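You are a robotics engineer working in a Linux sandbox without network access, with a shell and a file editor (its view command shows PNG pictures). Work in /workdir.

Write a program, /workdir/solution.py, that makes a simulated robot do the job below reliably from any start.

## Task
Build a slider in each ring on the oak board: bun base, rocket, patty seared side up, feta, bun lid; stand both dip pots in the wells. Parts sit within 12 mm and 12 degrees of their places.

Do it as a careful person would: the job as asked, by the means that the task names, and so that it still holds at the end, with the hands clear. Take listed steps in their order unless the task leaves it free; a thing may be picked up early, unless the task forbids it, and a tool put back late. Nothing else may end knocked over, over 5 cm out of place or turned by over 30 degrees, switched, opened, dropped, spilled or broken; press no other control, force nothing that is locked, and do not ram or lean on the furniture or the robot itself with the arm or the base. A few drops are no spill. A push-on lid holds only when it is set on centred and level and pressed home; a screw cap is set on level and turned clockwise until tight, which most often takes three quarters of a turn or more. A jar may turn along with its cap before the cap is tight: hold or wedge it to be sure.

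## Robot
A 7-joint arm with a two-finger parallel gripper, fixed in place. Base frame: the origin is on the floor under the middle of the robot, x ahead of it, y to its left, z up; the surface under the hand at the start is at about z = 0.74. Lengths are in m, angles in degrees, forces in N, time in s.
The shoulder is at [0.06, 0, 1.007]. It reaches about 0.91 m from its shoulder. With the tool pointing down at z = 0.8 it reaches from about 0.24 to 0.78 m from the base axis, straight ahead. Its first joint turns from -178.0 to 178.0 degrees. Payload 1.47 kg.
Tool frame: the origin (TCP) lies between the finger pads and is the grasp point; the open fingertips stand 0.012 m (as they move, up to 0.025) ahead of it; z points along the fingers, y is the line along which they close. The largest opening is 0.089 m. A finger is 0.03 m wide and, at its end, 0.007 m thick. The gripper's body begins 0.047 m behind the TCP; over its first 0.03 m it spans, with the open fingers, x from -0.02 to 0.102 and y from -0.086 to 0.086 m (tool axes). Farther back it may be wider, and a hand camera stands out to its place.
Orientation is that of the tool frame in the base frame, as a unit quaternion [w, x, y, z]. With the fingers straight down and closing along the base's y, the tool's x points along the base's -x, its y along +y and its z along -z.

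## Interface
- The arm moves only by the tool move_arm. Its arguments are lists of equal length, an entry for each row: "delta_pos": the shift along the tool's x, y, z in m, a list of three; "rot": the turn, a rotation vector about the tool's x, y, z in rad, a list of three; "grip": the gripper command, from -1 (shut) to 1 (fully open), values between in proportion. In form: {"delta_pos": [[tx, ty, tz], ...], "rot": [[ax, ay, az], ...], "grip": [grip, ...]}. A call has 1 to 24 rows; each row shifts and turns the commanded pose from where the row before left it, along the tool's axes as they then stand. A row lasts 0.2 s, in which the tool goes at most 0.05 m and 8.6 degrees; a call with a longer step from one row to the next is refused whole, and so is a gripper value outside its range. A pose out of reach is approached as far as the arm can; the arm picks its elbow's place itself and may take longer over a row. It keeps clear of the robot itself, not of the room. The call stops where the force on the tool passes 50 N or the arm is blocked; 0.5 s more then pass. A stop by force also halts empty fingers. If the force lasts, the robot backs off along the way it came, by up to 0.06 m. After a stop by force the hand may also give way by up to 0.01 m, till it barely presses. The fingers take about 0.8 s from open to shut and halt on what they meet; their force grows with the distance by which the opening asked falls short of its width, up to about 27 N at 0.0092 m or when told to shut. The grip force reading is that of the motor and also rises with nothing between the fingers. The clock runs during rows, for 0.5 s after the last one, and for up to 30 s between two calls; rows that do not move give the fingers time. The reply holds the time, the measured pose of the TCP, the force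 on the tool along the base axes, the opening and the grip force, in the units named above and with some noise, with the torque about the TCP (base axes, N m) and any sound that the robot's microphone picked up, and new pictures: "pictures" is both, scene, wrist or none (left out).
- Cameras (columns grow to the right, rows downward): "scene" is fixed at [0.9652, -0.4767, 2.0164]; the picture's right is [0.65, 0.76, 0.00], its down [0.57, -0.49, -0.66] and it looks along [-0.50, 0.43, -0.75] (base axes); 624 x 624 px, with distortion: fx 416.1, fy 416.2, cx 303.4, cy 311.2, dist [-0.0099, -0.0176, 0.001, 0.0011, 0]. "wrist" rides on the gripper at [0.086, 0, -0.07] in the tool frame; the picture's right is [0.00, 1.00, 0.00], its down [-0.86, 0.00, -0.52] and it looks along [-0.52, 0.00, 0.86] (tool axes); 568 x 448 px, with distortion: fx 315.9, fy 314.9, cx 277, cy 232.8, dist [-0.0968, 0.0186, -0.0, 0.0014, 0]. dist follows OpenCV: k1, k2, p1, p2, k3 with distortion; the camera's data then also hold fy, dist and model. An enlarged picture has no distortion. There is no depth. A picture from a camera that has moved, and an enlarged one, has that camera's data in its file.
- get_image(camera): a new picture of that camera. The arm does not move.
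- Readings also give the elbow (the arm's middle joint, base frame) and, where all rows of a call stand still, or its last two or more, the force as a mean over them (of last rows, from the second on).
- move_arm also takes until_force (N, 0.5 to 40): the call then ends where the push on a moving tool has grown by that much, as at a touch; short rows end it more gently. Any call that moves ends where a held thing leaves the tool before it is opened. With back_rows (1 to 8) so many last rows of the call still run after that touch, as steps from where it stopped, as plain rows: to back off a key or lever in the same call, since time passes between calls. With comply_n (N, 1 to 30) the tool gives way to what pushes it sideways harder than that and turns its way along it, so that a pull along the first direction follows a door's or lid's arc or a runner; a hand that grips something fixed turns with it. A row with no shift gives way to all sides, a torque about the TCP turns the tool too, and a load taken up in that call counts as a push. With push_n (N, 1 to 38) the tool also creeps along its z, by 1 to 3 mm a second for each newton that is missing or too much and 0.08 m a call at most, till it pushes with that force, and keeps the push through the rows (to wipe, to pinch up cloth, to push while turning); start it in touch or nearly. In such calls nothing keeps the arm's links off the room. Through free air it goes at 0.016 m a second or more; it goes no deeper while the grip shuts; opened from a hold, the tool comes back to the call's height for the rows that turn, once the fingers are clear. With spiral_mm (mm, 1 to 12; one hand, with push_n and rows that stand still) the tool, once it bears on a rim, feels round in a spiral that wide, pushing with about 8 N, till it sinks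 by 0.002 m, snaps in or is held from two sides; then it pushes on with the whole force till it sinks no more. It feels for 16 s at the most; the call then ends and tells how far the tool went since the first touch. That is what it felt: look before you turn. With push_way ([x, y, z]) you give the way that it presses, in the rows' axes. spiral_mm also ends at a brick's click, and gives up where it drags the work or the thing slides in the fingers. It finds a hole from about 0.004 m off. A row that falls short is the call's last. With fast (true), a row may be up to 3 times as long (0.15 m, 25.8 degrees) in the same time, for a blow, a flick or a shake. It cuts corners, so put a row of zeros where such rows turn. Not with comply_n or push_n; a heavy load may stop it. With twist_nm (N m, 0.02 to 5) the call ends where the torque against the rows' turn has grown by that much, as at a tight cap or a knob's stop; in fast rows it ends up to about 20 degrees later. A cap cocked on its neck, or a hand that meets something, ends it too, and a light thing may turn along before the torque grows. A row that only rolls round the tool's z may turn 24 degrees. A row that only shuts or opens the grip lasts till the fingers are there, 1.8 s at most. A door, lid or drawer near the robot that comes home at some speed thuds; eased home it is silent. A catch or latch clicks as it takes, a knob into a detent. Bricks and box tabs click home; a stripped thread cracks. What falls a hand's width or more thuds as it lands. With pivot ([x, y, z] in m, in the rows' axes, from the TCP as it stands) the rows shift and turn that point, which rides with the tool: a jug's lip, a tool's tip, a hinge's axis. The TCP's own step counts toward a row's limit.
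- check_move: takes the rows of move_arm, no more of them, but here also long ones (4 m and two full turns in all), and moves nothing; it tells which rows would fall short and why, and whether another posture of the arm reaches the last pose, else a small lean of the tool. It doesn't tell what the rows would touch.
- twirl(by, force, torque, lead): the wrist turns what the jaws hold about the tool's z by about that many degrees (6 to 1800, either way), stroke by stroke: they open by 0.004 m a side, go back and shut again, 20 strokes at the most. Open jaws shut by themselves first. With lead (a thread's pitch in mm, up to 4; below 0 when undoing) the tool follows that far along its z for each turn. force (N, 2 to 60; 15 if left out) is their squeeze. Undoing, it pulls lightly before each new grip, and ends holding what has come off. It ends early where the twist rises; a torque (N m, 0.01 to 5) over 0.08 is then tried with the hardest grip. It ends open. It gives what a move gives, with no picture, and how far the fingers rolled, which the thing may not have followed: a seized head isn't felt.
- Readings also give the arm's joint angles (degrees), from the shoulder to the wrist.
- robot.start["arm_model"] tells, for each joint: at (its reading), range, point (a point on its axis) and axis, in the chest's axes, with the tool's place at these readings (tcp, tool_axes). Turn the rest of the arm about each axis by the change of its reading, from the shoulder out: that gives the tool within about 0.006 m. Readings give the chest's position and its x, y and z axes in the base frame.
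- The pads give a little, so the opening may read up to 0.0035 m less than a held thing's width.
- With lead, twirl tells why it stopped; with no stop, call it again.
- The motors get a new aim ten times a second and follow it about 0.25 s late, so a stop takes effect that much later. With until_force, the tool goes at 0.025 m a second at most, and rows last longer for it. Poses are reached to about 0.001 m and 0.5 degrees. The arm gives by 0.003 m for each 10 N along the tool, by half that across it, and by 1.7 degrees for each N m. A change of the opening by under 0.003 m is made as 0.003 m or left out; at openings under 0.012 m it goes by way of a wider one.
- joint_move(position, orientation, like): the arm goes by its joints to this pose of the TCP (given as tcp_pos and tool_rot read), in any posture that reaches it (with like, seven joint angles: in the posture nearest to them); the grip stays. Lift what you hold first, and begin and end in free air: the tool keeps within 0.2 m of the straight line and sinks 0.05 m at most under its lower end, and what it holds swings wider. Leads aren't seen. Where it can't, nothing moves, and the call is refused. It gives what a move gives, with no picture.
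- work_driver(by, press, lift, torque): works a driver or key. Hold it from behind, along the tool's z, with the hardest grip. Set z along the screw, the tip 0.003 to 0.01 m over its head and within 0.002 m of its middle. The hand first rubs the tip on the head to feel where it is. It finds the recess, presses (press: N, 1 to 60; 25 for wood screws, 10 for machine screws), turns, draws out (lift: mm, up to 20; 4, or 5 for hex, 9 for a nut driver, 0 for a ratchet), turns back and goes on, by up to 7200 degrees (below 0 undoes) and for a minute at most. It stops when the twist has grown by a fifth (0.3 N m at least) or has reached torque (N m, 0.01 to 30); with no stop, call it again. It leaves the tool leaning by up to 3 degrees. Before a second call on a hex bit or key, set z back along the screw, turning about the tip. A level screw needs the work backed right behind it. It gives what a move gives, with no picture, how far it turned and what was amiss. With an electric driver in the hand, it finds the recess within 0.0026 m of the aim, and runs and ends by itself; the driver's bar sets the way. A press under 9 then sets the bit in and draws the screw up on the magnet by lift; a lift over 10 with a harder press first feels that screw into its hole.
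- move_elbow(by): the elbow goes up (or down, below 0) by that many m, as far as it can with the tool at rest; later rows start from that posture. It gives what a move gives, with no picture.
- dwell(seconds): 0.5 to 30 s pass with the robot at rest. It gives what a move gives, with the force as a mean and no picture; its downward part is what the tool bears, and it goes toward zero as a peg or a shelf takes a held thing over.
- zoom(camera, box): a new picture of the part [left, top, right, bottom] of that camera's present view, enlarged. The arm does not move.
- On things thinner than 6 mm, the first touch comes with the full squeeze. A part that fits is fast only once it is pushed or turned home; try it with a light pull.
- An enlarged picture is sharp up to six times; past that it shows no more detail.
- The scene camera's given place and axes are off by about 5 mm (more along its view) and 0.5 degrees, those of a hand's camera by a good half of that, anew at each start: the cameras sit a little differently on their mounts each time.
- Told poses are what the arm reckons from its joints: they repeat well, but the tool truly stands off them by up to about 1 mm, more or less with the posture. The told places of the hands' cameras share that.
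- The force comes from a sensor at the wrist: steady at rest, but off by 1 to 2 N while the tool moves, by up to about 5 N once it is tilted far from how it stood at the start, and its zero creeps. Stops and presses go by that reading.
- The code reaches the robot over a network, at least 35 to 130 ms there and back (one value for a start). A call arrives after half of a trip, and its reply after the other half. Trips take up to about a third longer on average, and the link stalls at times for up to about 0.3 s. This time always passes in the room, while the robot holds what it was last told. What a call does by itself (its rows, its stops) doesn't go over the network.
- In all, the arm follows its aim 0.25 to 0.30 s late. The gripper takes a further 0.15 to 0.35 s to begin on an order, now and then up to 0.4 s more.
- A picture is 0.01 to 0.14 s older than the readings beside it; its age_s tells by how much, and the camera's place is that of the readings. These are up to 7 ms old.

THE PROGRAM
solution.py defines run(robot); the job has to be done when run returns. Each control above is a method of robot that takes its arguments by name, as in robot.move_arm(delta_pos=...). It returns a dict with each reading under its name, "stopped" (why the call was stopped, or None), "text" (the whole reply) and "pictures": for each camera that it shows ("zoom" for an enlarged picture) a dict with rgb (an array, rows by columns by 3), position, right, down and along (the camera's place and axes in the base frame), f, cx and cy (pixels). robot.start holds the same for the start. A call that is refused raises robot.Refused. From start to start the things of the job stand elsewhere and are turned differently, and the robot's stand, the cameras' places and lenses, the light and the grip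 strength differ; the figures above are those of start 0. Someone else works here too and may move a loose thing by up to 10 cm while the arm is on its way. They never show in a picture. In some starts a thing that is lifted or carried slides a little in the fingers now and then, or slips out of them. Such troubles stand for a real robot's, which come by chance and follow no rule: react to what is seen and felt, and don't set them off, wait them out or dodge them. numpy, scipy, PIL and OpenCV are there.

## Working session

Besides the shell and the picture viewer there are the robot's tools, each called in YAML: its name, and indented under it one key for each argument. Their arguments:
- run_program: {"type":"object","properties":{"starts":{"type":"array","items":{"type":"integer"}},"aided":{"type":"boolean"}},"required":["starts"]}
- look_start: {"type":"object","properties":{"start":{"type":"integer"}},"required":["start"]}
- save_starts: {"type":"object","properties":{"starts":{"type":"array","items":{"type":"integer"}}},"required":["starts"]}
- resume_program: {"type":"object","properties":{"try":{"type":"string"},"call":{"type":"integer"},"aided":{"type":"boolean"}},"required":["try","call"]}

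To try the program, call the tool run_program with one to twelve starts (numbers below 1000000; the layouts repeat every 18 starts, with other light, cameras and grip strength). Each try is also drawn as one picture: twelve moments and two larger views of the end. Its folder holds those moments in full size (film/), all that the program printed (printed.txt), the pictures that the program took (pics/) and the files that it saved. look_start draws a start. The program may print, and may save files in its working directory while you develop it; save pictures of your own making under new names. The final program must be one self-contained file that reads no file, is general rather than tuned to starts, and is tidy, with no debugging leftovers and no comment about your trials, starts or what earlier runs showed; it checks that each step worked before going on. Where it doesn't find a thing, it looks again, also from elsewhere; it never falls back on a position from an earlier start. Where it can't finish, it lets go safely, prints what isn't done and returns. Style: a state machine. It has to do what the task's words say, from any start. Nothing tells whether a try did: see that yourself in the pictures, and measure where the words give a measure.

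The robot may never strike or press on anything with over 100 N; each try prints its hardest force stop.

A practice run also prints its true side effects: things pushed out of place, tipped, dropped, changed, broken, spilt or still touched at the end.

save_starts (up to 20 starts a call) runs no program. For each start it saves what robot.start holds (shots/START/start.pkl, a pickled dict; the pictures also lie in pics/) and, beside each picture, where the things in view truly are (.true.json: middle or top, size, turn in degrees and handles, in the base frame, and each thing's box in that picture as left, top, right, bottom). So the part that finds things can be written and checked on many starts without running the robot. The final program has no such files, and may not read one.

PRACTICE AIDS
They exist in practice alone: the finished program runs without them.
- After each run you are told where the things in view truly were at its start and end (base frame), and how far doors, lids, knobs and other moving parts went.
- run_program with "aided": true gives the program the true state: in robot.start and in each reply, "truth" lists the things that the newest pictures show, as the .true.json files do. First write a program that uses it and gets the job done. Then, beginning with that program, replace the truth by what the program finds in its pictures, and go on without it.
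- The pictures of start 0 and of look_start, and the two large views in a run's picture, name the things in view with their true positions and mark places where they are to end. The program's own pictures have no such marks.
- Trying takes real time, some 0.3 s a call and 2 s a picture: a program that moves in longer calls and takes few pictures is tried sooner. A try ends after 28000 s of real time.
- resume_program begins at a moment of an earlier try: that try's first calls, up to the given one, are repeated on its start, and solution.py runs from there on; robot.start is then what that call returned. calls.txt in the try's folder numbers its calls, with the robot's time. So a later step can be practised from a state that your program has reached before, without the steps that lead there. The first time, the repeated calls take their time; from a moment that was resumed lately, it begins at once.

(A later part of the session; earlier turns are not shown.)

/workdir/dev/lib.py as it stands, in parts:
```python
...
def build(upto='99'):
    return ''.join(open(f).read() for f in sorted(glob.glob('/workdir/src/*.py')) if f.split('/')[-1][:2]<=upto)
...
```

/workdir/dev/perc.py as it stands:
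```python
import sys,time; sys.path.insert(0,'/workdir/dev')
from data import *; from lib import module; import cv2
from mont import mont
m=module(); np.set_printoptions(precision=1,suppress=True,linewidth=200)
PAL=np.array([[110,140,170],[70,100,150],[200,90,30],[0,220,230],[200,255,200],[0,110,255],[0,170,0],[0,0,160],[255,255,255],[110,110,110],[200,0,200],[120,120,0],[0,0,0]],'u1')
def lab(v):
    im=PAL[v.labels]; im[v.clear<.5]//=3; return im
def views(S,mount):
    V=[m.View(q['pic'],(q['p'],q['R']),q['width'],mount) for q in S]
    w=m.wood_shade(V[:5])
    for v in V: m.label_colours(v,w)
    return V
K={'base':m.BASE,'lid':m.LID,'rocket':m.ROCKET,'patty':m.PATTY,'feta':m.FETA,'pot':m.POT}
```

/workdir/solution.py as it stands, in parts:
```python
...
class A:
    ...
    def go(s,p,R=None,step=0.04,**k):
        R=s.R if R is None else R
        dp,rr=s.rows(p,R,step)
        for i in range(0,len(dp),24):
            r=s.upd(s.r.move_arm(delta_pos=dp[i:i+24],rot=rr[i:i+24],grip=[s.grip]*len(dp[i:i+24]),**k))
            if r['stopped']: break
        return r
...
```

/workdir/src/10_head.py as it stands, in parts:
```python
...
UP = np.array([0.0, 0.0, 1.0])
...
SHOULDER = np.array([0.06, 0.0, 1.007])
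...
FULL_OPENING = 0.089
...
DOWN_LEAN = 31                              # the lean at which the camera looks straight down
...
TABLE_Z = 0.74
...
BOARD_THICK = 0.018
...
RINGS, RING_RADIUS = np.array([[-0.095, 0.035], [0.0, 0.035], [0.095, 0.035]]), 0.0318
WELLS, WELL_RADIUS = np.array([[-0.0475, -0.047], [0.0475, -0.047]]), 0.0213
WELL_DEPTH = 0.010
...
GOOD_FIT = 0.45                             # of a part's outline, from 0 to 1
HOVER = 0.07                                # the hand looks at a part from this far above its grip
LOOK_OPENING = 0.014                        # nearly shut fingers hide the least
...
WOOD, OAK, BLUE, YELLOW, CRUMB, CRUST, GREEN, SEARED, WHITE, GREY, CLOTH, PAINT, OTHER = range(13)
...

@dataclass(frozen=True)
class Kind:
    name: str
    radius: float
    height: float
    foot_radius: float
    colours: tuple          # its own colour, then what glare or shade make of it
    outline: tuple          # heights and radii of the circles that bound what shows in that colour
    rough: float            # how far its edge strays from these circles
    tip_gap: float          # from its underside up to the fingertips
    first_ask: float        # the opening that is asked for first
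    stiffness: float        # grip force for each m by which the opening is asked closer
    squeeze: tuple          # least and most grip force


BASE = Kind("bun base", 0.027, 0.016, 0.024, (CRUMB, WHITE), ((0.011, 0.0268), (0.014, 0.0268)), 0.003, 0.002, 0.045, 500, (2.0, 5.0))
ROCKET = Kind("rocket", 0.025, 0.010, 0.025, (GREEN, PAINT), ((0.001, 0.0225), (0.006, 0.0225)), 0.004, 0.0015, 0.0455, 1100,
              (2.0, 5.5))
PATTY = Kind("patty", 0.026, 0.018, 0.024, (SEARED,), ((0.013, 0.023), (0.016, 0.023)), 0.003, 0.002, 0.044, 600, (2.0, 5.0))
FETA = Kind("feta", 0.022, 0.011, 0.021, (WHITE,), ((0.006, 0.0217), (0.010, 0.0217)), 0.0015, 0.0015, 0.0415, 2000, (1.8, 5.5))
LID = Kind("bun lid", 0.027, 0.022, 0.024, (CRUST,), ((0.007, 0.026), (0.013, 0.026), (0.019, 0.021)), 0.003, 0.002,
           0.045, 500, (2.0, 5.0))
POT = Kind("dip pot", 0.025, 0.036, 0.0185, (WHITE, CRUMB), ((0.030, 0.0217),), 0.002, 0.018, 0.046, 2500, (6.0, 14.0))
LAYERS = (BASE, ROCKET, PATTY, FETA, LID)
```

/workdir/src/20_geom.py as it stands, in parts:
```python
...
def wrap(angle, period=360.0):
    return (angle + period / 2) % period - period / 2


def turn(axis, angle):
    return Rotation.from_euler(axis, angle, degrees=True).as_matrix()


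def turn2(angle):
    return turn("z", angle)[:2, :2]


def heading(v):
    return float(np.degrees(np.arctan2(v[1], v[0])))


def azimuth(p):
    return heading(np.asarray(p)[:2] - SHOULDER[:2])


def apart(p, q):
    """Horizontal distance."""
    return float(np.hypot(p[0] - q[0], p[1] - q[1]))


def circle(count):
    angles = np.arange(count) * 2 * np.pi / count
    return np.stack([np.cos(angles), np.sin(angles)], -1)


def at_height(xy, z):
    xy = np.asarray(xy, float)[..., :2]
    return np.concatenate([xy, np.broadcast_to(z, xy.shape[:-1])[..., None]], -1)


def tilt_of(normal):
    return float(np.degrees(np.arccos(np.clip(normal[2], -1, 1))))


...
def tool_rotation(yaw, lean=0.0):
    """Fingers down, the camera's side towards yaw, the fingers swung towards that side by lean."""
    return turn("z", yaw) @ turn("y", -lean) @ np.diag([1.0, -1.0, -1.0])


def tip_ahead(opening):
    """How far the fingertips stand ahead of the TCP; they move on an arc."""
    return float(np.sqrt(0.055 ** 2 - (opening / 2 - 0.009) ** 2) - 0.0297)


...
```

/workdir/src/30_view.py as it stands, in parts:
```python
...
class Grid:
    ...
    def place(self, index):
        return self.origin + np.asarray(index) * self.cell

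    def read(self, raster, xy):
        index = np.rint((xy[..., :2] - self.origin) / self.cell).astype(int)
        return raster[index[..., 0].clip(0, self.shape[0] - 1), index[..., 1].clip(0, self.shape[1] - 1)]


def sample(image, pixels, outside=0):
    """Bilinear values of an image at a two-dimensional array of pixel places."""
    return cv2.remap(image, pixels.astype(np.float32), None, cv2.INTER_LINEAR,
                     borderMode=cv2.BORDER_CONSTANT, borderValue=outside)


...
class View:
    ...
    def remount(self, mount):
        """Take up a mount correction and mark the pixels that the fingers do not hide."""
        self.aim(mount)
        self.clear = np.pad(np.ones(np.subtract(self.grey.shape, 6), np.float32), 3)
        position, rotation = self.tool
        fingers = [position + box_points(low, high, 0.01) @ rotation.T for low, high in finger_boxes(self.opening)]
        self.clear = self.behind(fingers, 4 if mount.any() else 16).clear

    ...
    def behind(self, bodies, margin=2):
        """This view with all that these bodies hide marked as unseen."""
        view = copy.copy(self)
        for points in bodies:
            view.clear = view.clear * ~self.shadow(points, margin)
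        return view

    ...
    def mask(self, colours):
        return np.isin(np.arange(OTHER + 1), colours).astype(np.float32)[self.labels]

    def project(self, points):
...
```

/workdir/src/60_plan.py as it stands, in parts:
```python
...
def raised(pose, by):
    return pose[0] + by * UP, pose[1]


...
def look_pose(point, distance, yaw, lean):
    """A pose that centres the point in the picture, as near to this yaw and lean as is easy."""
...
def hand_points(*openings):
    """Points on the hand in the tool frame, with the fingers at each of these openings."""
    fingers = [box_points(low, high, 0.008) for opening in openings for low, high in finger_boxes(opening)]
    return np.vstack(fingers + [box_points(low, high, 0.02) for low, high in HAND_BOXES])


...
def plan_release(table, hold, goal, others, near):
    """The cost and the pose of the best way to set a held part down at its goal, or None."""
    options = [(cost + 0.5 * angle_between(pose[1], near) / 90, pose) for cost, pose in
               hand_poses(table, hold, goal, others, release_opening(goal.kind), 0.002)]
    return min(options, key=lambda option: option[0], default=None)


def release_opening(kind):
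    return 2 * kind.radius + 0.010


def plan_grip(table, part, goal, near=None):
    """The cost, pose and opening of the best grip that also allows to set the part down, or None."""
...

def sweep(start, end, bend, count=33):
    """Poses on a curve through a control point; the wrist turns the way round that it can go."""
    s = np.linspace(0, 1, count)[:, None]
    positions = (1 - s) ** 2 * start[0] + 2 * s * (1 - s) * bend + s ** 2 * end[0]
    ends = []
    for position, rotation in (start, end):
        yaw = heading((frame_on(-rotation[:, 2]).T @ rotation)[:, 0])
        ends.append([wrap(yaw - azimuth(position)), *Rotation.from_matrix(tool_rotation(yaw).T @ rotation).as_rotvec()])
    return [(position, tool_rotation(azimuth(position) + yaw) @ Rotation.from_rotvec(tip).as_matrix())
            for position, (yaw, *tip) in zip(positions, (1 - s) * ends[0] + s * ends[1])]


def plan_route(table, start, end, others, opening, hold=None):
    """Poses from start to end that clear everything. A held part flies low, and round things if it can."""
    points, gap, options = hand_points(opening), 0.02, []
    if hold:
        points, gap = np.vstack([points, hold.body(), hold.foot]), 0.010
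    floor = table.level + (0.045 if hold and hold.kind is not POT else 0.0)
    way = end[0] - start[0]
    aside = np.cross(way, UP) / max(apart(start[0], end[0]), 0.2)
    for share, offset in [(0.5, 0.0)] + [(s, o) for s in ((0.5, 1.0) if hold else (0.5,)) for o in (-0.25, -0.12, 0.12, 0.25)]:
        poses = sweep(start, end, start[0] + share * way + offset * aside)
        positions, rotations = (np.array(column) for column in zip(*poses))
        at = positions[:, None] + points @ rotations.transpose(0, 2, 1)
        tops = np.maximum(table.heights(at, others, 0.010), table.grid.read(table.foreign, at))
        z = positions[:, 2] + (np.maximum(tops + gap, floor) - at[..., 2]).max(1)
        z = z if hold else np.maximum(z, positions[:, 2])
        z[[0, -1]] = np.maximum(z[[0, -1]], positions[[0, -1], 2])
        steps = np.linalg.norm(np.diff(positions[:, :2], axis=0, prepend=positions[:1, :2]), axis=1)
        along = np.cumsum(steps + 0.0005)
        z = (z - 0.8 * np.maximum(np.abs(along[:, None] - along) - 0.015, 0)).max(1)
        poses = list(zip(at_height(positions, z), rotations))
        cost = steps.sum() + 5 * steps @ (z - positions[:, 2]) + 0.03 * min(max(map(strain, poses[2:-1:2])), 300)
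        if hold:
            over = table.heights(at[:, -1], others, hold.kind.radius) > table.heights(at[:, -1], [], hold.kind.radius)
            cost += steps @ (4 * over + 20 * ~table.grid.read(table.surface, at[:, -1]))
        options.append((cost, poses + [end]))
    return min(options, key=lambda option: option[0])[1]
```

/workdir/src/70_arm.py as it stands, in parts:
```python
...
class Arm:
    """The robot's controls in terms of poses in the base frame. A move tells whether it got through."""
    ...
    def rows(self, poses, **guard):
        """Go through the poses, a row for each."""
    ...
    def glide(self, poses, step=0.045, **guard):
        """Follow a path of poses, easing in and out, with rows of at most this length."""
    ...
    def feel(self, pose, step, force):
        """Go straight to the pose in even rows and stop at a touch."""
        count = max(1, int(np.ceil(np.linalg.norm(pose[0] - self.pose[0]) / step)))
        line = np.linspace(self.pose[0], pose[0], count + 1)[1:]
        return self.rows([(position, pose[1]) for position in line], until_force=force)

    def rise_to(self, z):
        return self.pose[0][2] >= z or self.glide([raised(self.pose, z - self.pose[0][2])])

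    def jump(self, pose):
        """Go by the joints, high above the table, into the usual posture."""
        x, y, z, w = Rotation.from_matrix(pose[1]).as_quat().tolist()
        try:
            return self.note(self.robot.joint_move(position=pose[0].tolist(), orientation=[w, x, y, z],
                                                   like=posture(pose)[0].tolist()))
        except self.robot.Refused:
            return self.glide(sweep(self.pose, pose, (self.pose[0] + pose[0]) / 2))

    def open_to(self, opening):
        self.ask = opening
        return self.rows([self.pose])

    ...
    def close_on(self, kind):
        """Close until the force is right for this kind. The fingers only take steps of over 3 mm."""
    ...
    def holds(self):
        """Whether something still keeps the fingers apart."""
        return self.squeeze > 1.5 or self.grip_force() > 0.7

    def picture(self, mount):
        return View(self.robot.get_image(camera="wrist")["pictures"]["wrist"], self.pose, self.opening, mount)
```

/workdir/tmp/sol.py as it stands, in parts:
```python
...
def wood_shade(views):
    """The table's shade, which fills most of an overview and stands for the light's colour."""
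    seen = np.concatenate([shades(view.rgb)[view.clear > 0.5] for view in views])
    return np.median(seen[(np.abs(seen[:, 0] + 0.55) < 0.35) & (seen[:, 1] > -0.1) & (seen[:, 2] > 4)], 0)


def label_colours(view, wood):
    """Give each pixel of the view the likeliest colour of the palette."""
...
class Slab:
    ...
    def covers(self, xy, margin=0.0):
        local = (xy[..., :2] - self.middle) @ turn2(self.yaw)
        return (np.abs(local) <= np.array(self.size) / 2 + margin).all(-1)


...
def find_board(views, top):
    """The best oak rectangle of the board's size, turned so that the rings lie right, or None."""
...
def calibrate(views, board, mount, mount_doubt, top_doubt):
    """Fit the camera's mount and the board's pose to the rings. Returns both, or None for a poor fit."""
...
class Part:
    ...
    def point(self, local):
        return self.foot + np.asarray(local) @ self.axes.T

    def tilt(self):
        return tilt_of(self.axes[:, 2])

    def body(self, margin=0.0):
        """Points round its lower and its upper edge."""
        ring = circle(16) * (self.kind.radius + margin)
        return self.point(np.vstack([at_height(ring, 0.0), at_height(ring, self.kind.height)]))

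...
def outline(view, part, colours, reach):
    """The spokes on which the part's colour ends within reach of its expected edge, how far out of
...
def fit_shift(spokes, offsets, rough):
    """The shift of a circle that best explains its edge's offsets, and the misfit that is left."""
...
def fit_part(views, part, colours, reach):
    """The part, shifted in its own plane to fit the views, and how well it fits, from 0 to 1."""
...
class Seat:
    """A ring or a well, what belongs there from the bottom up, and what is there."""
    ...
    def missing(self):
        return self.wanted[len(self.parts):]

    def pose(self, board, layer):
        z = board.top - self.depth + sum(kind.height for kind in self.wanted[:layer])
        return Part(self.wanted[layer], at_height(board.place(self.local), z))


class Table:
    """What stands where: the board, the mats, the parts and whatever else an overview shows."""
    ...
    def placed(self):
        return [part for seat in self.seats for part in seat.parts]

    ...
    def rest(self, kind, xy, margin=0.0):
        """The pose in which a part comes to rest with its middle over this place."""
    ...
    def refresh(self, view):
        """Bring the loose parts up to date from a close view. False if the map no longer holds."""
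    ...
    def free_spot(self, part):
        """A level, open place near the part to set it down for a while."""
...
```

```bash
cd /workdir && python3 - <<'E'
p='/workdir/src/60_plan.py'; s=open(p).read()
s=s.replace('''def sweep(start, end, bend, count=33):
    """Poses on a curve through a control point; the wrist turns the way round that it can go."""
    s = np.linspace(0, 1, count)[:, None]
    positions = (1 - s) ** 2 * start[0] + 2 * s * (1 - s) * bend + s ** 2 * end[0]
''','''def sweep(start, end, early=0.0, late=0.0):
    """Poses on a line that is pulled aside early and late; the wrist turns the way round that it can go."""
    s = np.linspace(0, 1, 41)[:, None]
    positions = (1 - s) * start[0] + s * end[0] + 3 * s * (1 - s) * ((1 - s) * early + s * late)
''')
a=s.index("    way = end[0] - start[0]"); b=s.index("        positions, rotations = (np")
s=s[:a]+'''    way = end[0] - start[0]
    aside, arrivals = np.cross(way, UP) / 2, at_height(circle(8), 0.0) * min(np.linalg.norm(way), 0.25)
    pulls = [(side * aside, side * aside) for side in (0, -1, 1)]
    if hold:
        pulls += [(side * aside, way / 3 + arrival) for side in (0, -1.5, 1.5) for arrival in arrivals]
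    for early, late in pulls:
        poses = sweep(start, end, early, late)
'''+s[b:]
s=s.replace("poses[2:-1:2]","poses[3:-1:3]")
s=s.replace("    points, gap, options = hand_points(opening), 0.02, []","    points, gap, options = hand_points(opening)[::3], 0.02, []")
open(p,'w').write(s)
p='/workdir/src/70_arm.py'; s=open(p).read()
s=s.replace("sweep(self.pose, pose, (self.pose[0] + pose[0]) / 2)","sweep(self.pose, pose)")
open(p,'w').write(s)
E
cat > src/80_job.py <<'E'


# ---------------------------------------------------------------------------------------- the job

class State(Enum):
    SURVEY = auto()     # map the table from above and take stock of the seats
    CHOOSE = auto()     # pick the next part and its seat
    APPROACH = auto()   # hover over the part and look again
    GRIP = auto()
    CARRY = auto()
    AIM = auto()        # measure the part in the hand and check its seat
    SET_DOWN = auto()
    CHECK = auto()      # see that the part sits in its place
    RECOVER = auto()    # after a slip or a knock: let go and get clear
    REVIEW = auto()     # look over the finished board
    END = auto()


class Job:
    def __init__(self, robot):
        self.arm = Arm(robot)
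        self.seats = ([Seat(f"ring {n}", ring, LAYERS) for n, ring in enumerate(RINGS, 1)]
                      + [Seat(f"well {n}", well, (POT,), WELL_DEPTH) for n, well in enumerate(WELLS, 1)])
        self.mount, self.wood = np.zeros(6), None
        self.board = self.table = None
        self.part = self.seat = self.goal = self.grip = self.hold = self.release = None
        self.stale = False      # the map is known to be out of date
        self.tries = Counter()

    def run(self):
        state = State.SURVEY
        while state is not State.END:
            state = self.step(state)
        self.finish()

    def step(self, state):
        self.tries[state] += 1
        if not self.hold and (self.tries[State.SURVEY] > 25 or self.tries[State.APPROACH] > 90):
            return State.END
        return getattr(self, "do_" + state.name.lower())()

    def finish(self):
        self.rise()
        self.arm.open_to(FULL_OPENING)
        self.arm.jump(self.overview(0))
        undone = [f"{seat.name} lacks " + ", ".join(kind.name for kind in seat.missing())
                  for seat in self.seats if seat.missing()]
        print("Not done: " + "; ".join(undone) + "." if undone else "All three sliders and both pots are in place.")

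    # -- looking and moving

    def level(self):
        return self.board.top - BOARD_THICK if self.board else TABLE_Z

    def look(self):
        view = self.arm.picture(self.mount)
        if self.wood is not None:
            label_colours(view, self.wood)
        return view

    def look_from(self, pose):
        self.rise()
        self.arm.jump(pose)
        return self.look()

    def overview(self, swing, reach=0.5, height=0.5):
        return look_pose(at_height(SHOULDER[:2] + turn2(swing) @ [reach, 0], self.level()), height, 0, DOWN_LEAN)

    def board_view(self, distance, yaw=0, lean=DOWN_LEAN):
        return self.look_from(look_pose(at_height(self.board.middle, self.board.top), distance, yaw, lean))

    def rise(self):
        return self.arm.rise_to(self.level() + 0.18)

    def others(self):
        return [part for part in self.table.loose + self.table.placed() if part is not self.part]

    def travel(self, pose):
        """Take the empty hand to a pose over the table, by way of the usual posture if the elbow has strayed."""
        if abs(self.arm.joints[2]) > 35:
            self.rise()
            self.arm.jump(self.overview(azimuth(self.arm.pose[0]), 0.5, 0.33))
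        parts = self.table.loose + self.table.placed()
        return self.arm.glide(plan_route(self.table, self.arm.pose, pose, parts, FULL_OPENING))

    # -- finding the board and taking stock

    def set_up(self, views):
        """Calibrate the camera on the board's rings and feel how high the board is."""
        views += [self.board_view(*how) for how in ((0.30, -85), (0.25, 0, 0), (0.30, 85))]
        fit = calibrate(views, self.board, self.mount, 0.005, 0.005)
        if not fit:
            return False
        self.board = fit[1]
        for view in views:
            view.remount(fit[0])
        self.table = Table(views, self.board, self.seats)
        spot = max(self.board.place(RINGS[[1, 0, 2]]), key=lambda xy: min(
            [apart(xy, part.foot) for part in self.table.loose] + [0.08]))
        touch = at_height(spot, self.board.top + tip_ahead(LOOK_OPENING)), tool_rotation(azimuth(spot))
        self.travel(raised(touch, HOVER))
        views.append(self.look())
        if self.arm.feel(raised(touch, 0.008), 0.005, 4.0) and not self.arm.feel(raised(touch, -0.008), 0.0007, 2.5):
            felt = self.arm.pose[0][2] - tip_ahead(self.arm.opening)
            fit = calibrate(views, replace(self.board, top=felt), self.mount, 0.005, 0.00002) or fit
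        self.mount, self.board = fit
        for view in views:
            view.remount(self.mount)
        return True

    def refind_board(self, views, found):
        """Follow the board if it has been moved, with all that stands on it."""
        fit = calibrate(views, replace(found, top=self.board.top), self.mount, 0.00002, 0.00002)
        old, new = self.board, fit[1] if fit else found
        new.yaw = old.yaw + wrap(new.yaw - old.yaw, 180)
        if max(map(apart, old.place(RINGS), new.place(RINGS))) > (0.003 if fit else 0.012):
            self.board = new
            for part in self.table.placed():
                part.foot[:2] = new.place((part.foot[:2] - old.middle) @ turn2(old.yaw))
        for view in views:
            view.remount(self.mount)

    def sits(self, view, seat, layer):
        """The part of this layer as the view shows it on its seat, or None if it is not in its place."""
        goal = seat.pose(self.board, layer)
        part, fit = fit_part([view], goal, goal.kind.colours, 0.016)
        leeway = goal.kind.leeway if self.tries[seat, layer] < 3 else max(goal.kind.leeway, 0.010)
        return part if fit > GOOD_FIT and apart(part.foot, goal.foot) < leeway else None

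    def take_stock(self, view):
        """Count each seat's layers by the colour on top. A top that is out of place counts as loose."""
        for seat in self.seats:
            count = len(seat.parts)
            for layers in range(min(count + 1, len(seat.wanted)), -1, -1):
                kind = seat.wanted[layers - 1]
                top = seat.pose(self.board, max(layers - 1, 0)).point(kind.outline[-1][0] * UP * (layers > 0))
                pixels = view.project(top + at_height(circle(16)[:, None] * [[0.005], [0.012]], 0.0))
                if sample(view.mask(kind.colours if layers else (OAK, WOOD)), pixels).mean() > 0.7:
                    count = layers
                    break
            seat.parts[max(count - 1, 0):] = filter(None, [self.sits(view, seat, count - 1)] if count else [])

    # -- the states

    def do_survey(self):
        self.rise()
        self.arm.open_to(LOOK_OPENING)
        again = self.tries["in vain"]
        side = 1 if azimuth(self.arm.pose[0]) > 0 else -1
        shift, reach, height = ((0, 0.50, 0.50), (14, 0.58, 0.42), (-14, 0.42, 0.46))[again % 3]
        views = [self.look_from(self.overview(side * swing + shift, reach, height)) for swing in (56, 28, 0, -28, -56)]
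        if self.table is None:
            self.wood = wood_shade(views)
            for view in views:
                label_colours(view, self.wood)
        found = find_board(views, self.level() + BOARD_THICK)
        if found and self.table:
            self.refind_board(views, found)
            views.append(self.board_view(0.36))
            self.take_stock(views[-1])
        elif found:
            self.board = found
            found = self.set_up(views)
        if not found:
            self.tries["in vain"] += 1
            return State.SURVEY if again < 3 else State.END
        self.table, self.stale = Table(views, self.board, self.seats), False
        return State.CHOOSE

    def do_choose(self):
        if self.stale:
            return State.SURVEY
        open_seats = [seat for seat in self.seats if seat.missing()]
        if not open_seats:
            return State.REVIEW
        for kind in LAYERS + (POT,):
            seats = [seat for seat in open_seats if seat.missing()[0] is kind and self.tries[seat, len(seat.parts)] < 7]
            if seats and self.assign(kind, seats):
                return State.APPROACH
            if seats and self.tries["no", kind] < 3:
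                self.tries.update(["in vain", ("no", kind)])
                return State.SURVEY
        return State.END

    def assign(self, kind, seats):
        """Choose a part that can be gripped and a seat for it; what lies in the seat's way is moved first."""
        goals = {seat: seat.pose(self.board, len(seat.parts)) for seat in seats}
        parts = [part for part in self.table.loose if part.kind is kind]
        for part in sorted(parts, key=lambda part: (self.tries[self.place_key(part)], apart(part.foot, self.board.middle))):
            nearest, *_, farthest = sorted(seats * 2, key=lambda seat: apart(goals[seat].foot, part.foot))
            self.seat = nearest if self.board.covers(part.foot) else farthest
            self.part, self.goal = part, goals[self.seat]
            for other in self.table.loose:
                if other is not part and apart(other.foot, self.goal.foot) < other.kind.radius + kind.radius + 0.012:
                    self.part, self.seat = other, None
            if self.plan():
                return True
        return False

    @staticmethod
    def place_key(part):
        return tuple(np.round(part.foot[:2] / 0.04))

    def plan(self, near=None):
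        """Plan the grip. A pot that may stand askew is first set down on level ground."""
        if self.part.kind is POT and self.table.rest(POT, self.part.foot[:2], 0.008).tilt() > 2:
            self.seat = None
        if self.seat is None:
            self.goal = self.table.free_spot(self.part)
        self.grip = plan_grip(self.table, self.part, self.goal, near)
        return self.grip is not None

    def do_approach(self):
        _, pose, self.arm.ask = self.grip
        if not self.travel(raised(pose, HOVER)):
            return State.RECOVER
        before, view = self.part, self.look()
        self.stale = not self.table.refresh(view)
        self.part = min(self.table.loose, key=lambda part: apart(part.foot, before.foot), default=before)
        if self.part is before or self.part.kind is not before.kind:
            self.stale = True
        if self.stale:
            self.tries[self.place_key(before)] += 1
            return State.CHOOSE
        if not self.plan(near=pose[1]):
            return State.CHOOSE
        return State.GRIP

    def do_grip(self):
        _, pose, self.arm.ask = self.grip
        self.tries[self.place_key(self.part)] += 1
        over = raised(pose, self.part.kind.height - self.part.kind.tip_gap + 0.012)
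        if not self.arm.glide(sweep(self.arm.pose, raised(pose, HOVER - 0.01))[1:] + [over], 0.03):
            return State.RECOVER
        if not self.arm.feel(pose, 0.004, 3.5):
            if self.arm.pose[0][2] > pose[0][2] + 0.004:
                return State.RECOVER
            self.arm.glide([raised(self.arm.pose, 0.002)])
        else:
            self.arm.rows([pose])
        if not self.arm.close_on(self.part.kind):
            return State.RECOVER
        position, rotation = self.arm.pose
        axes = self.part.axes @ turn("z", heading(self.part.axes.T @ rotation[:, 0]))
        self.hold = Part(self.part.kind, (self.part.foot - position) @ rotation * [1, 0, 1], rotation.T @ axes)
        self.table.loose.remove(self.part)
        return State.CARRY if self.arm.glide([raised(self.arm.pose, 0.02)], 0.015) else State.RECOVER

    def do_carry(self):
        release = plan_release(self.table, self.hold, self.goal, self.others(), self.arm.pose[1])
        if release is None or not self.arm.holds():
            return State.RECOVER
        self.release = release[1]
        over = raised(self.release, 0.025)
        route = plan_route(self.table, self.arm.pose, over, self.others(), self.arm.opening, self.hold)
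        if not (self.arm.glide(route, 0.035) and self.arm.holds()):
            return State.RECOVER
        return State.AIM if self.seat else State.SET_DOWN

    def held(self):
        position, rotation = self.arm.pose
        return Part(self.hold.kind, position + rotation @ self.hold.foot, rotation @ self.hold.axes)

    def do_aim(self):
        view, held = self.look(), self.held()
        seen, fit = fit_part([view], held, held.kind.colours + ((GREY,) if WHITE in held.kind.colours else ()), 0.016)
        if fit > 0.3:
            self.hold.foot += self.hold.axes[:, 0] * ((seen.foot - held.foot) @ held.axes[:, 0])
        if not self.seat_in_place(view.behind([self.held().body(0.004)])) and not self.tries["doubted", self.seat]:
            self.tries["doubted", self.seat] += 1
            self.seat, self.stale = None, True
            self.goal = self.table.free_spot(self.part)
            return State.CARRY
        position, rotation = self.release
        self.release = self.goal.foot - rotation @ self.hold.foot, rotation
        return State.SET_DOWN

    def seat_in_place(self, view):
        """Whether the ring, the well or the top of the stack shows where it is expected."""
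        if self.seat.parts:
            below = self.seat.parts[-1]
            spokes, offsets, _ = outline(view, below, below.kind.colours + (GREY,), 0.012)
            return (np.abs(offsets) < 0.008).sum() >= 6
        trace = well_rim if self.seat.depth else ring_line
        spokes, offsets = trace(view, self.goal.foot[:2], self.board.top, 0.005)
        shift, misfit = fit_shift(spokes, offsets, 0.0005)
        return (np.abs(misfit) < 0.001).sum() >= 10 and np.linalg.norm(shift) < 0.004

    def do_set_down(self):
        kind, depth = self.hold.kind, self.seat.depth if self.seat else 0.0
        if self.arm.feel(raised(self.release, depth + 0.008), 0.004, 3.0):
            self.arm.feel(raised(self.release, -0.0015), 0.001, 2.0)
        self.arm.open_to(release_opening(kind))
        self.hold = None
        self.arm.ask = 2 * kind.radius + 0.014
        return State.CHECK if self.arm.glide([raised(self.arm.pose, HOVER)], 0.03) else State.RECOVER

    def do_check(self):
        view = self.look()
        if self.seat is None:
            self.table.loose.append(self.goal)
            self.stale |= not self.table.refresh(view)
            return State.CHOOSE
        layer = len(self.seat.parts)
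        self.tries[self.seat, layer] += 1
        part = self.sits(view, self.seat, layer)
        if part:
            self.seat.parts.append(part)
            self.tries["doubted", self.seat] = 0
        self.stale |= part is None
        return State.CHOOSE

    def do_recover(self):
        if self.hold and self.arm.holds():
            self.seat = None
            self.goal = self.table.free_spot(self.held())
            self.stale = True
            self.tries["knocks"] += 1
            if self.tries["knocks"] < 6:
                return State.CARRY
            self.arm.feel(raised(self.arm.pose, -0.15), 0.002, 2.5)
        self.hold = None
        self.arm.open_to(max(self.arm.ask, release_opening(self.part.kind)))
        return State.SURVEY

    def do_review(self):
        self.rise()
        self.arm.open_to(LOOK_OPENING)
        self.take_stock(self.board_view(0.36))
        return State.SURVEY if any(seat.missing() for seat in self.seats) else State.END


def run(robot):
    Job(robot).run()
E
python3 - <<'E'
p='/workdir/src/10_head.py'; s=open(p).read()
a=s.index('@dataclass(frozen=True)')
s=s[:a]+'''@dataclass(frozen=True)
class Kind:
    name: str
    radius: float
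    height: float
    foot_radius: float
    colours: tuple          # its own colour, then what glare or shade make of it
    outline: tuple          # heights and radii of the circles that bound what shows in that colour
    rough: float            # how far its edge strays from these circles
    first_ask: float        # the opening that is asked for first
    stiffness: float        # grip force for each m by which the opening is asked closer
    squeeze: tuple = (2.0, 5.3)     # least and most grip force: food keeps a dent from 7 N on
    tip_gap: float = 0.002          # from its underside up to the fingertips
    leeway: float = 0.006           # farther from its place than this, it is set again


BASE = Kind("bun base", 0.027, 0.016, 0.024, (CRUMB, WHITE), ((0.011, 0.0268), (0.014, 0.0268)), 0.003, 0.045, 500)
ROCKET = Kind("rocket", 0.025, 0.010, 0.025, (GREEN, PAINT), ((0.001, 0.0225), (0.006, 0.0225)), 0.004, 0.0455, 1100,
              tip_gap=0.0015, leeway=0.007)
PATTY = Kind("patty", 0.026, 0.018, 0.024, (SEARED,), ((0.013, 0.023), (0.016, 0.023)), 0.003, 0.044, 600)
FETA = Kind("feta", 0.022, 0.011, 0.021, (WHITE,), ((0.006, 0.0217), (0.010, 0.0217)), 0.0015, 0.0415, 2000,
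            tip_gap=0.0015)
LID = Kind("bun lid", 0.027, 0.022, 0.024, (CRUST,), ((0.007, 0.026), (0.013, 0.026), (0.019, 0.021)), 0.003, 0.045, 500)
POT = Kind("dip pot", 0.025, 0.036, 0.0185, (WHITE, CRUMB), ((0.030, 0.0217),), 0.002, 0.046, 2500,
           squeeze=(6.0, 14.0), tip_gap=0.018, leeway=0.004)
LAYERS = (BASE, ROCKET, PATTY, FETA, LID)
'''
open(p,'w').write(s)
E
cat > dev/tail.py <<'E'


# ---- DEV ONLY
import pickle, time, traceback
np.set_printoptions(precision=1, suppress=True, linewidth=200)
_N={'bun base':BASE,'bun lid':LID,'rocket tuft':ROCKET,'goat patty':PATTY,'feta slice':FETA,'dip pot':POT}
class Spy:
    def __init__(s,r): s.r=r; s.start=r.start; s.Refused=r.Refused; s.truth=[]; s.t=0; s.n=0; s.log=[]; s.last=r.start
    def __getattr__(s,name):
        def call(**k):
            r=getattr(s.r,name)(**k); s.n+=1; s.t=r.get('time_s',s.t)
            if 'tcp_pos' in r: s.last=r
            if name=='get_image': s.truth=r.get('truth') or []
            s.log.append((s.n,name,k,{a:b for a,b in r.items() if a not in('pictures','truth')}))
            if r.get('stopped') and not ('until_force' in k and 'as was asked' in r['stopped']): L('  STOP',s.n,name,r['stopped'][:150],r.get('ft_force'))
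            return r
        return call
_lines=[]
def L(*a): _lines.append(' '.join(str(x) for x in a))
class DevJob(Job):
    def true(s,part):
        c=part.point(part.kind.height/2*UP)
        ts=[t for t in s.arm.robot.truth if _N.get(t['name']) is part.kind and np.linalg.norm(t['centre']-c)<.04]
        if not ts: return 'n/a'
        t=min(ts,key=lambda t:np.linalg.norm(t['centre']-c))
        return '%s tilt %.0f/%d'%((t['centre']-c)@s.arm.pose[1]*[1,-1,-1]*1e3 if part.kind and False else (t['centre']-c)@turn('z',heading(s.arm.pose[1][:,0]))*1e3,part.tilt(),t['tilt'])
    def look(s):
        v=super().look(); r=s.arm.robot
        s.shots.append(dict(tag=s.tag,n=r.n,pic=dict(rgb=v.rgb,position=v.told_place,right=v.told_axes[:,0],down=v.told_axes[:,1],along=v.told_axes[:,2],f=v.matrix[0,0],fy=v.matrix[1,1],cx=v.matrix[0,2],cy=v.matrix[1,2],dist=v.dist),p=v.tool[0],R=v.tool[1],width=v.opening,truth=r.truth,mount=s.mount,wood=s.wood,
            board=s.board and (s.board.middle,s.board.yaw,s.board.top),hold=s.hold and (s.hold.kind.name,s.hold.foot.copy(),s.hold.axes),goal=s.goal and (s.goal.kind.name,s.goal.foot.copy())))
        return v
    def seat_in_place(s,v):
        ok=super().seat_in_place(v)
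        if not ok: L('  SEAT DOUBT')
        return ok
    def step(s,state):
        r=s.arm.robot; s.tag=state.name+' '+(s.part.kind.name if s.part and state not in(State.SURVEY,State.REVIEW) else ''); n0=r.n
        h0=s.hold and s.held(); f0=s.hold and s.hold.foot.copy()
        nxt=super().step(state); o=''
        if state is State.SURVEY and s.table:
            o='%s mount %s %s top %.1f seats %s'%(dict(Counter(p.kind.name for p in s.table.loose)),s.mount[:3]*1e3,np.degrees(s.mount[3:])*10,s.board.top*1e3,[len(x.parts) for x in s.seats])
            for t in r.truth:
                if t['name'].startswith('oak'): o+=' board err %s %.1f'%((s.board.middle-t['centre'][:2])*1e3,wrap(s.board.yaw-t['yaw']))
        if state is State.CHOOSE and nxt is State.APPROACH: o='%s at %s -> %s'%(s.part.kind.name,s.part.foot*1e3,s.seat and s.seat.name)
        if state is State.APPROACH and nxt is State.GRIP: o='err %s cost %.1f lean %.0f op %.0f J %s'%(s.true(s.part),s.grip[0],tilt_of(-s.part.axes.T@s.grip[1][1][:,2]),s.grip[2]*1e3,np.round(s.arm.joints))
        if state is State.GRIP: o='ask %.1f w %.1f gf %s calls %d'%(s.arm.ask*1e3,s.arm.opening*1e3,s.arm.squeeze,r.n-n0)+(' hold %s'%(s.hold.foot*1e3) if s.hold else '')
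        if state is State.CARRY: o='gf %s J %s'%(s.arm.squeeze,np.round(s.arm.joints))
        if state is State.AIM: o='before %s after %s'%(s.true(h0),s.true(s.held()))
        if state is State.SET_DOWN:
            q=[x[3] for x in r.log if x[0]>n0 and 'until_force' in x[2]][-1]; o='at %s F %s %s'%((q['tcp_pos']-s.release[0])*1e3,q['ft_force'],'touch' if q['stopped'] else '')
        if state is State.CHECK and s.seat:
            o='true %s'%s.true(s.goal)+(' seen %s'%((s.seat.parts[-1].foot-s.goal.foot)[:2]@turn2(heading(s.arm.pose[1][:,0]))*1e3) if s.seat.parts and s.seat.parts[-1].kind is s.goal.kind else ' NOT SEATED')
        L('%d %.0fs %s>%s'%(r.n,r.t,state.name,nxt.name),o)
        if nxt in (State.RECOVER,State.SURVEY) or state is State.AIM and nxt is State.CARRY: s.events.append('%d:%s>%s(%s)'%(r.n,state.name,nxt.name,s.part and s.part.kind.name))
        return nxt
def run(robot):
    j=DevJob(Spy(robot)); j.shots=[]; j.events=[]; j.tag=''
    try: j.run()
    except Exception: print(traceback.format_exc()[-900:])
    open('log.txt','w').write('\n'.join(_lines)+'\n'); pickle.dump(j.shots,open('shots.pkl','wb')); pickle.dump(j.arm.robot.log,open('calls.pkl','wb'))
    print('t %.0f calls %d'%(j.arm.robot.t,j.arm.robot.n),j.events)
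E
cat > dev/build.py <<'E'
import sys; sys.path.insert(0,'/workdir/dev')
from lib import build
s=build()
if 'dev' in sys.argv: s+=open('/workdir/dev/tail.py').read()
compile(s,'solution.py','exec'); open('/workdir/solution.py','w').write(s); print(len(s.splitlines()),'lines')
E
python3 dev/build.py dev
```

```text
1321 lines
```

run_program:
  starts: [36]
  aided: true

```text
start 36: the program ran to its end; ended at 1058 s after 682 calls; force stops 0; side effects: none; picture: runs/008_start36/film.png
truly, at the start (base frame, m): oak tasting board middle [0.545, 0.02, 0.749], turned -89.0 degrees; bun base middle [0.334, 0.337, 0.756], turned 170.0 degrees; bun base middle [0.422, 0.347, 0.756], turned -83.0 degrees; bun base middle [0.503, 0.459, 0.748], turned -90.0 degrees; rocket tuft middle [0.384, -0.185, 0.753], turned -33.0 degrees; rocket tuft middle [0.467, -0.217, 0.753], turned -23.0 degrees; rocket tuft middle [0.781, -0.234, 0.745], turned -130.0 degrees; goat patty middle [0.327, -0.301, 0.749], turned -64.0 degrees; goat patty middle [0.502, -0.31, 0.757], turned -163.0 degrees; goat patty middle [0.693, -0.186, 0.749], turned 19.0 degrees; feta slice middle [0.423, -0.34, 0.753], turned 79.0 degrees; feta slice middle [0.33, -0.406, 0.745], turned 66.0 degrees; feta slice middle [0.615, -0.408, 0.753], turned 63.0 degrees; bun lid middle [0.368, 0.247, 0.759], turned 170.0 degrees; bun lid middle [0.336, 0.427, 0.751], turned -28.0 degrees; bun lid middle [0.523, 0.373, 0.759], turned -138.0 degrees
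truly, at the end (base frame, m): oak tasting board middle [0.545, 0.02, 0.749], turned -89.0 degrees; bun base middle [0.583, -0.073, 0.766], turned -116.0 degrees; bun base middle [0.578, 0.116, 0.766], turned -112.0 degrees; rocket tuft middle [0.579, 0.117, 0.779], turned -1.0 degrees; rocket tuft middle [0.58, -0.071, 0.779], turned -179.0 degrees; goat patty middle [0.582, -0.074, 0.793], turned -64.0 degrees; goat patty middle [0.577, 0.116, 0.793], turned 28.0 degrees; bun lid middle [0.581, -0.074, 0.823], turned 144.0 degrees; bun lid middle [0.578, 0.117, 0.823], turned -52.0 degrees; bun lid middle [0.579, 0.021, 0.823], turned 156.0 degrees; dip pot middle [0.639, 0.284, 0.766], turned -109.0 degrees; dip pot middle [0.72, 0.341, 0.758], turned -107.0 degrees
Not done: well 1 lacks dip pot; well 2 lacks dip pot.
t 1058 calls 682 ['192:CHOOSE>SURVEY(feta)', '297:CHOOSE>SURVEY(feta)', '314:CHOOSE>SURVEY(feta)', '330:CHOOSE>SURVEY(feta)', '347:CHOOSE>SURVEY(feta)', '363:CHOOSE>SURVEY(feta)', '379:CHOOSE>SURVEY(feta)', '396:CHOOSE>SURVEY(dip pot)', '413:CHOOSE>SURVEY(feta)', '429:CHOOSE>SURVEY(dip pot)', '445:CHOOSE>SURVEY(feta)', '461:CHOOSE>SURVEY(feta)', '478:CHOOSE>SURVEY(feta)', '495:CHOOSE>SURVEY(feta)', '512:CHOOSE>SURVEY(feta)', '528:CHOOSE>SURVEY(dip pot)', '545:CHOOSE>SURVEY(feta)', '562:CHOOSE>SURVEY(feta)', '579:CHOOSE>SURVEY(feta)', '596:CHOOSE>SURVEY(feta)', '613:CHOOSE>SURVEY(feta)', '630:CHOOSE>SURVEY(dip pot)', '647:CHOOSE>SURVEY(feta)', '663:CHOOSE>SURVEY(feta)', '679:CHOOSE>SURVEY(feta)']
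```

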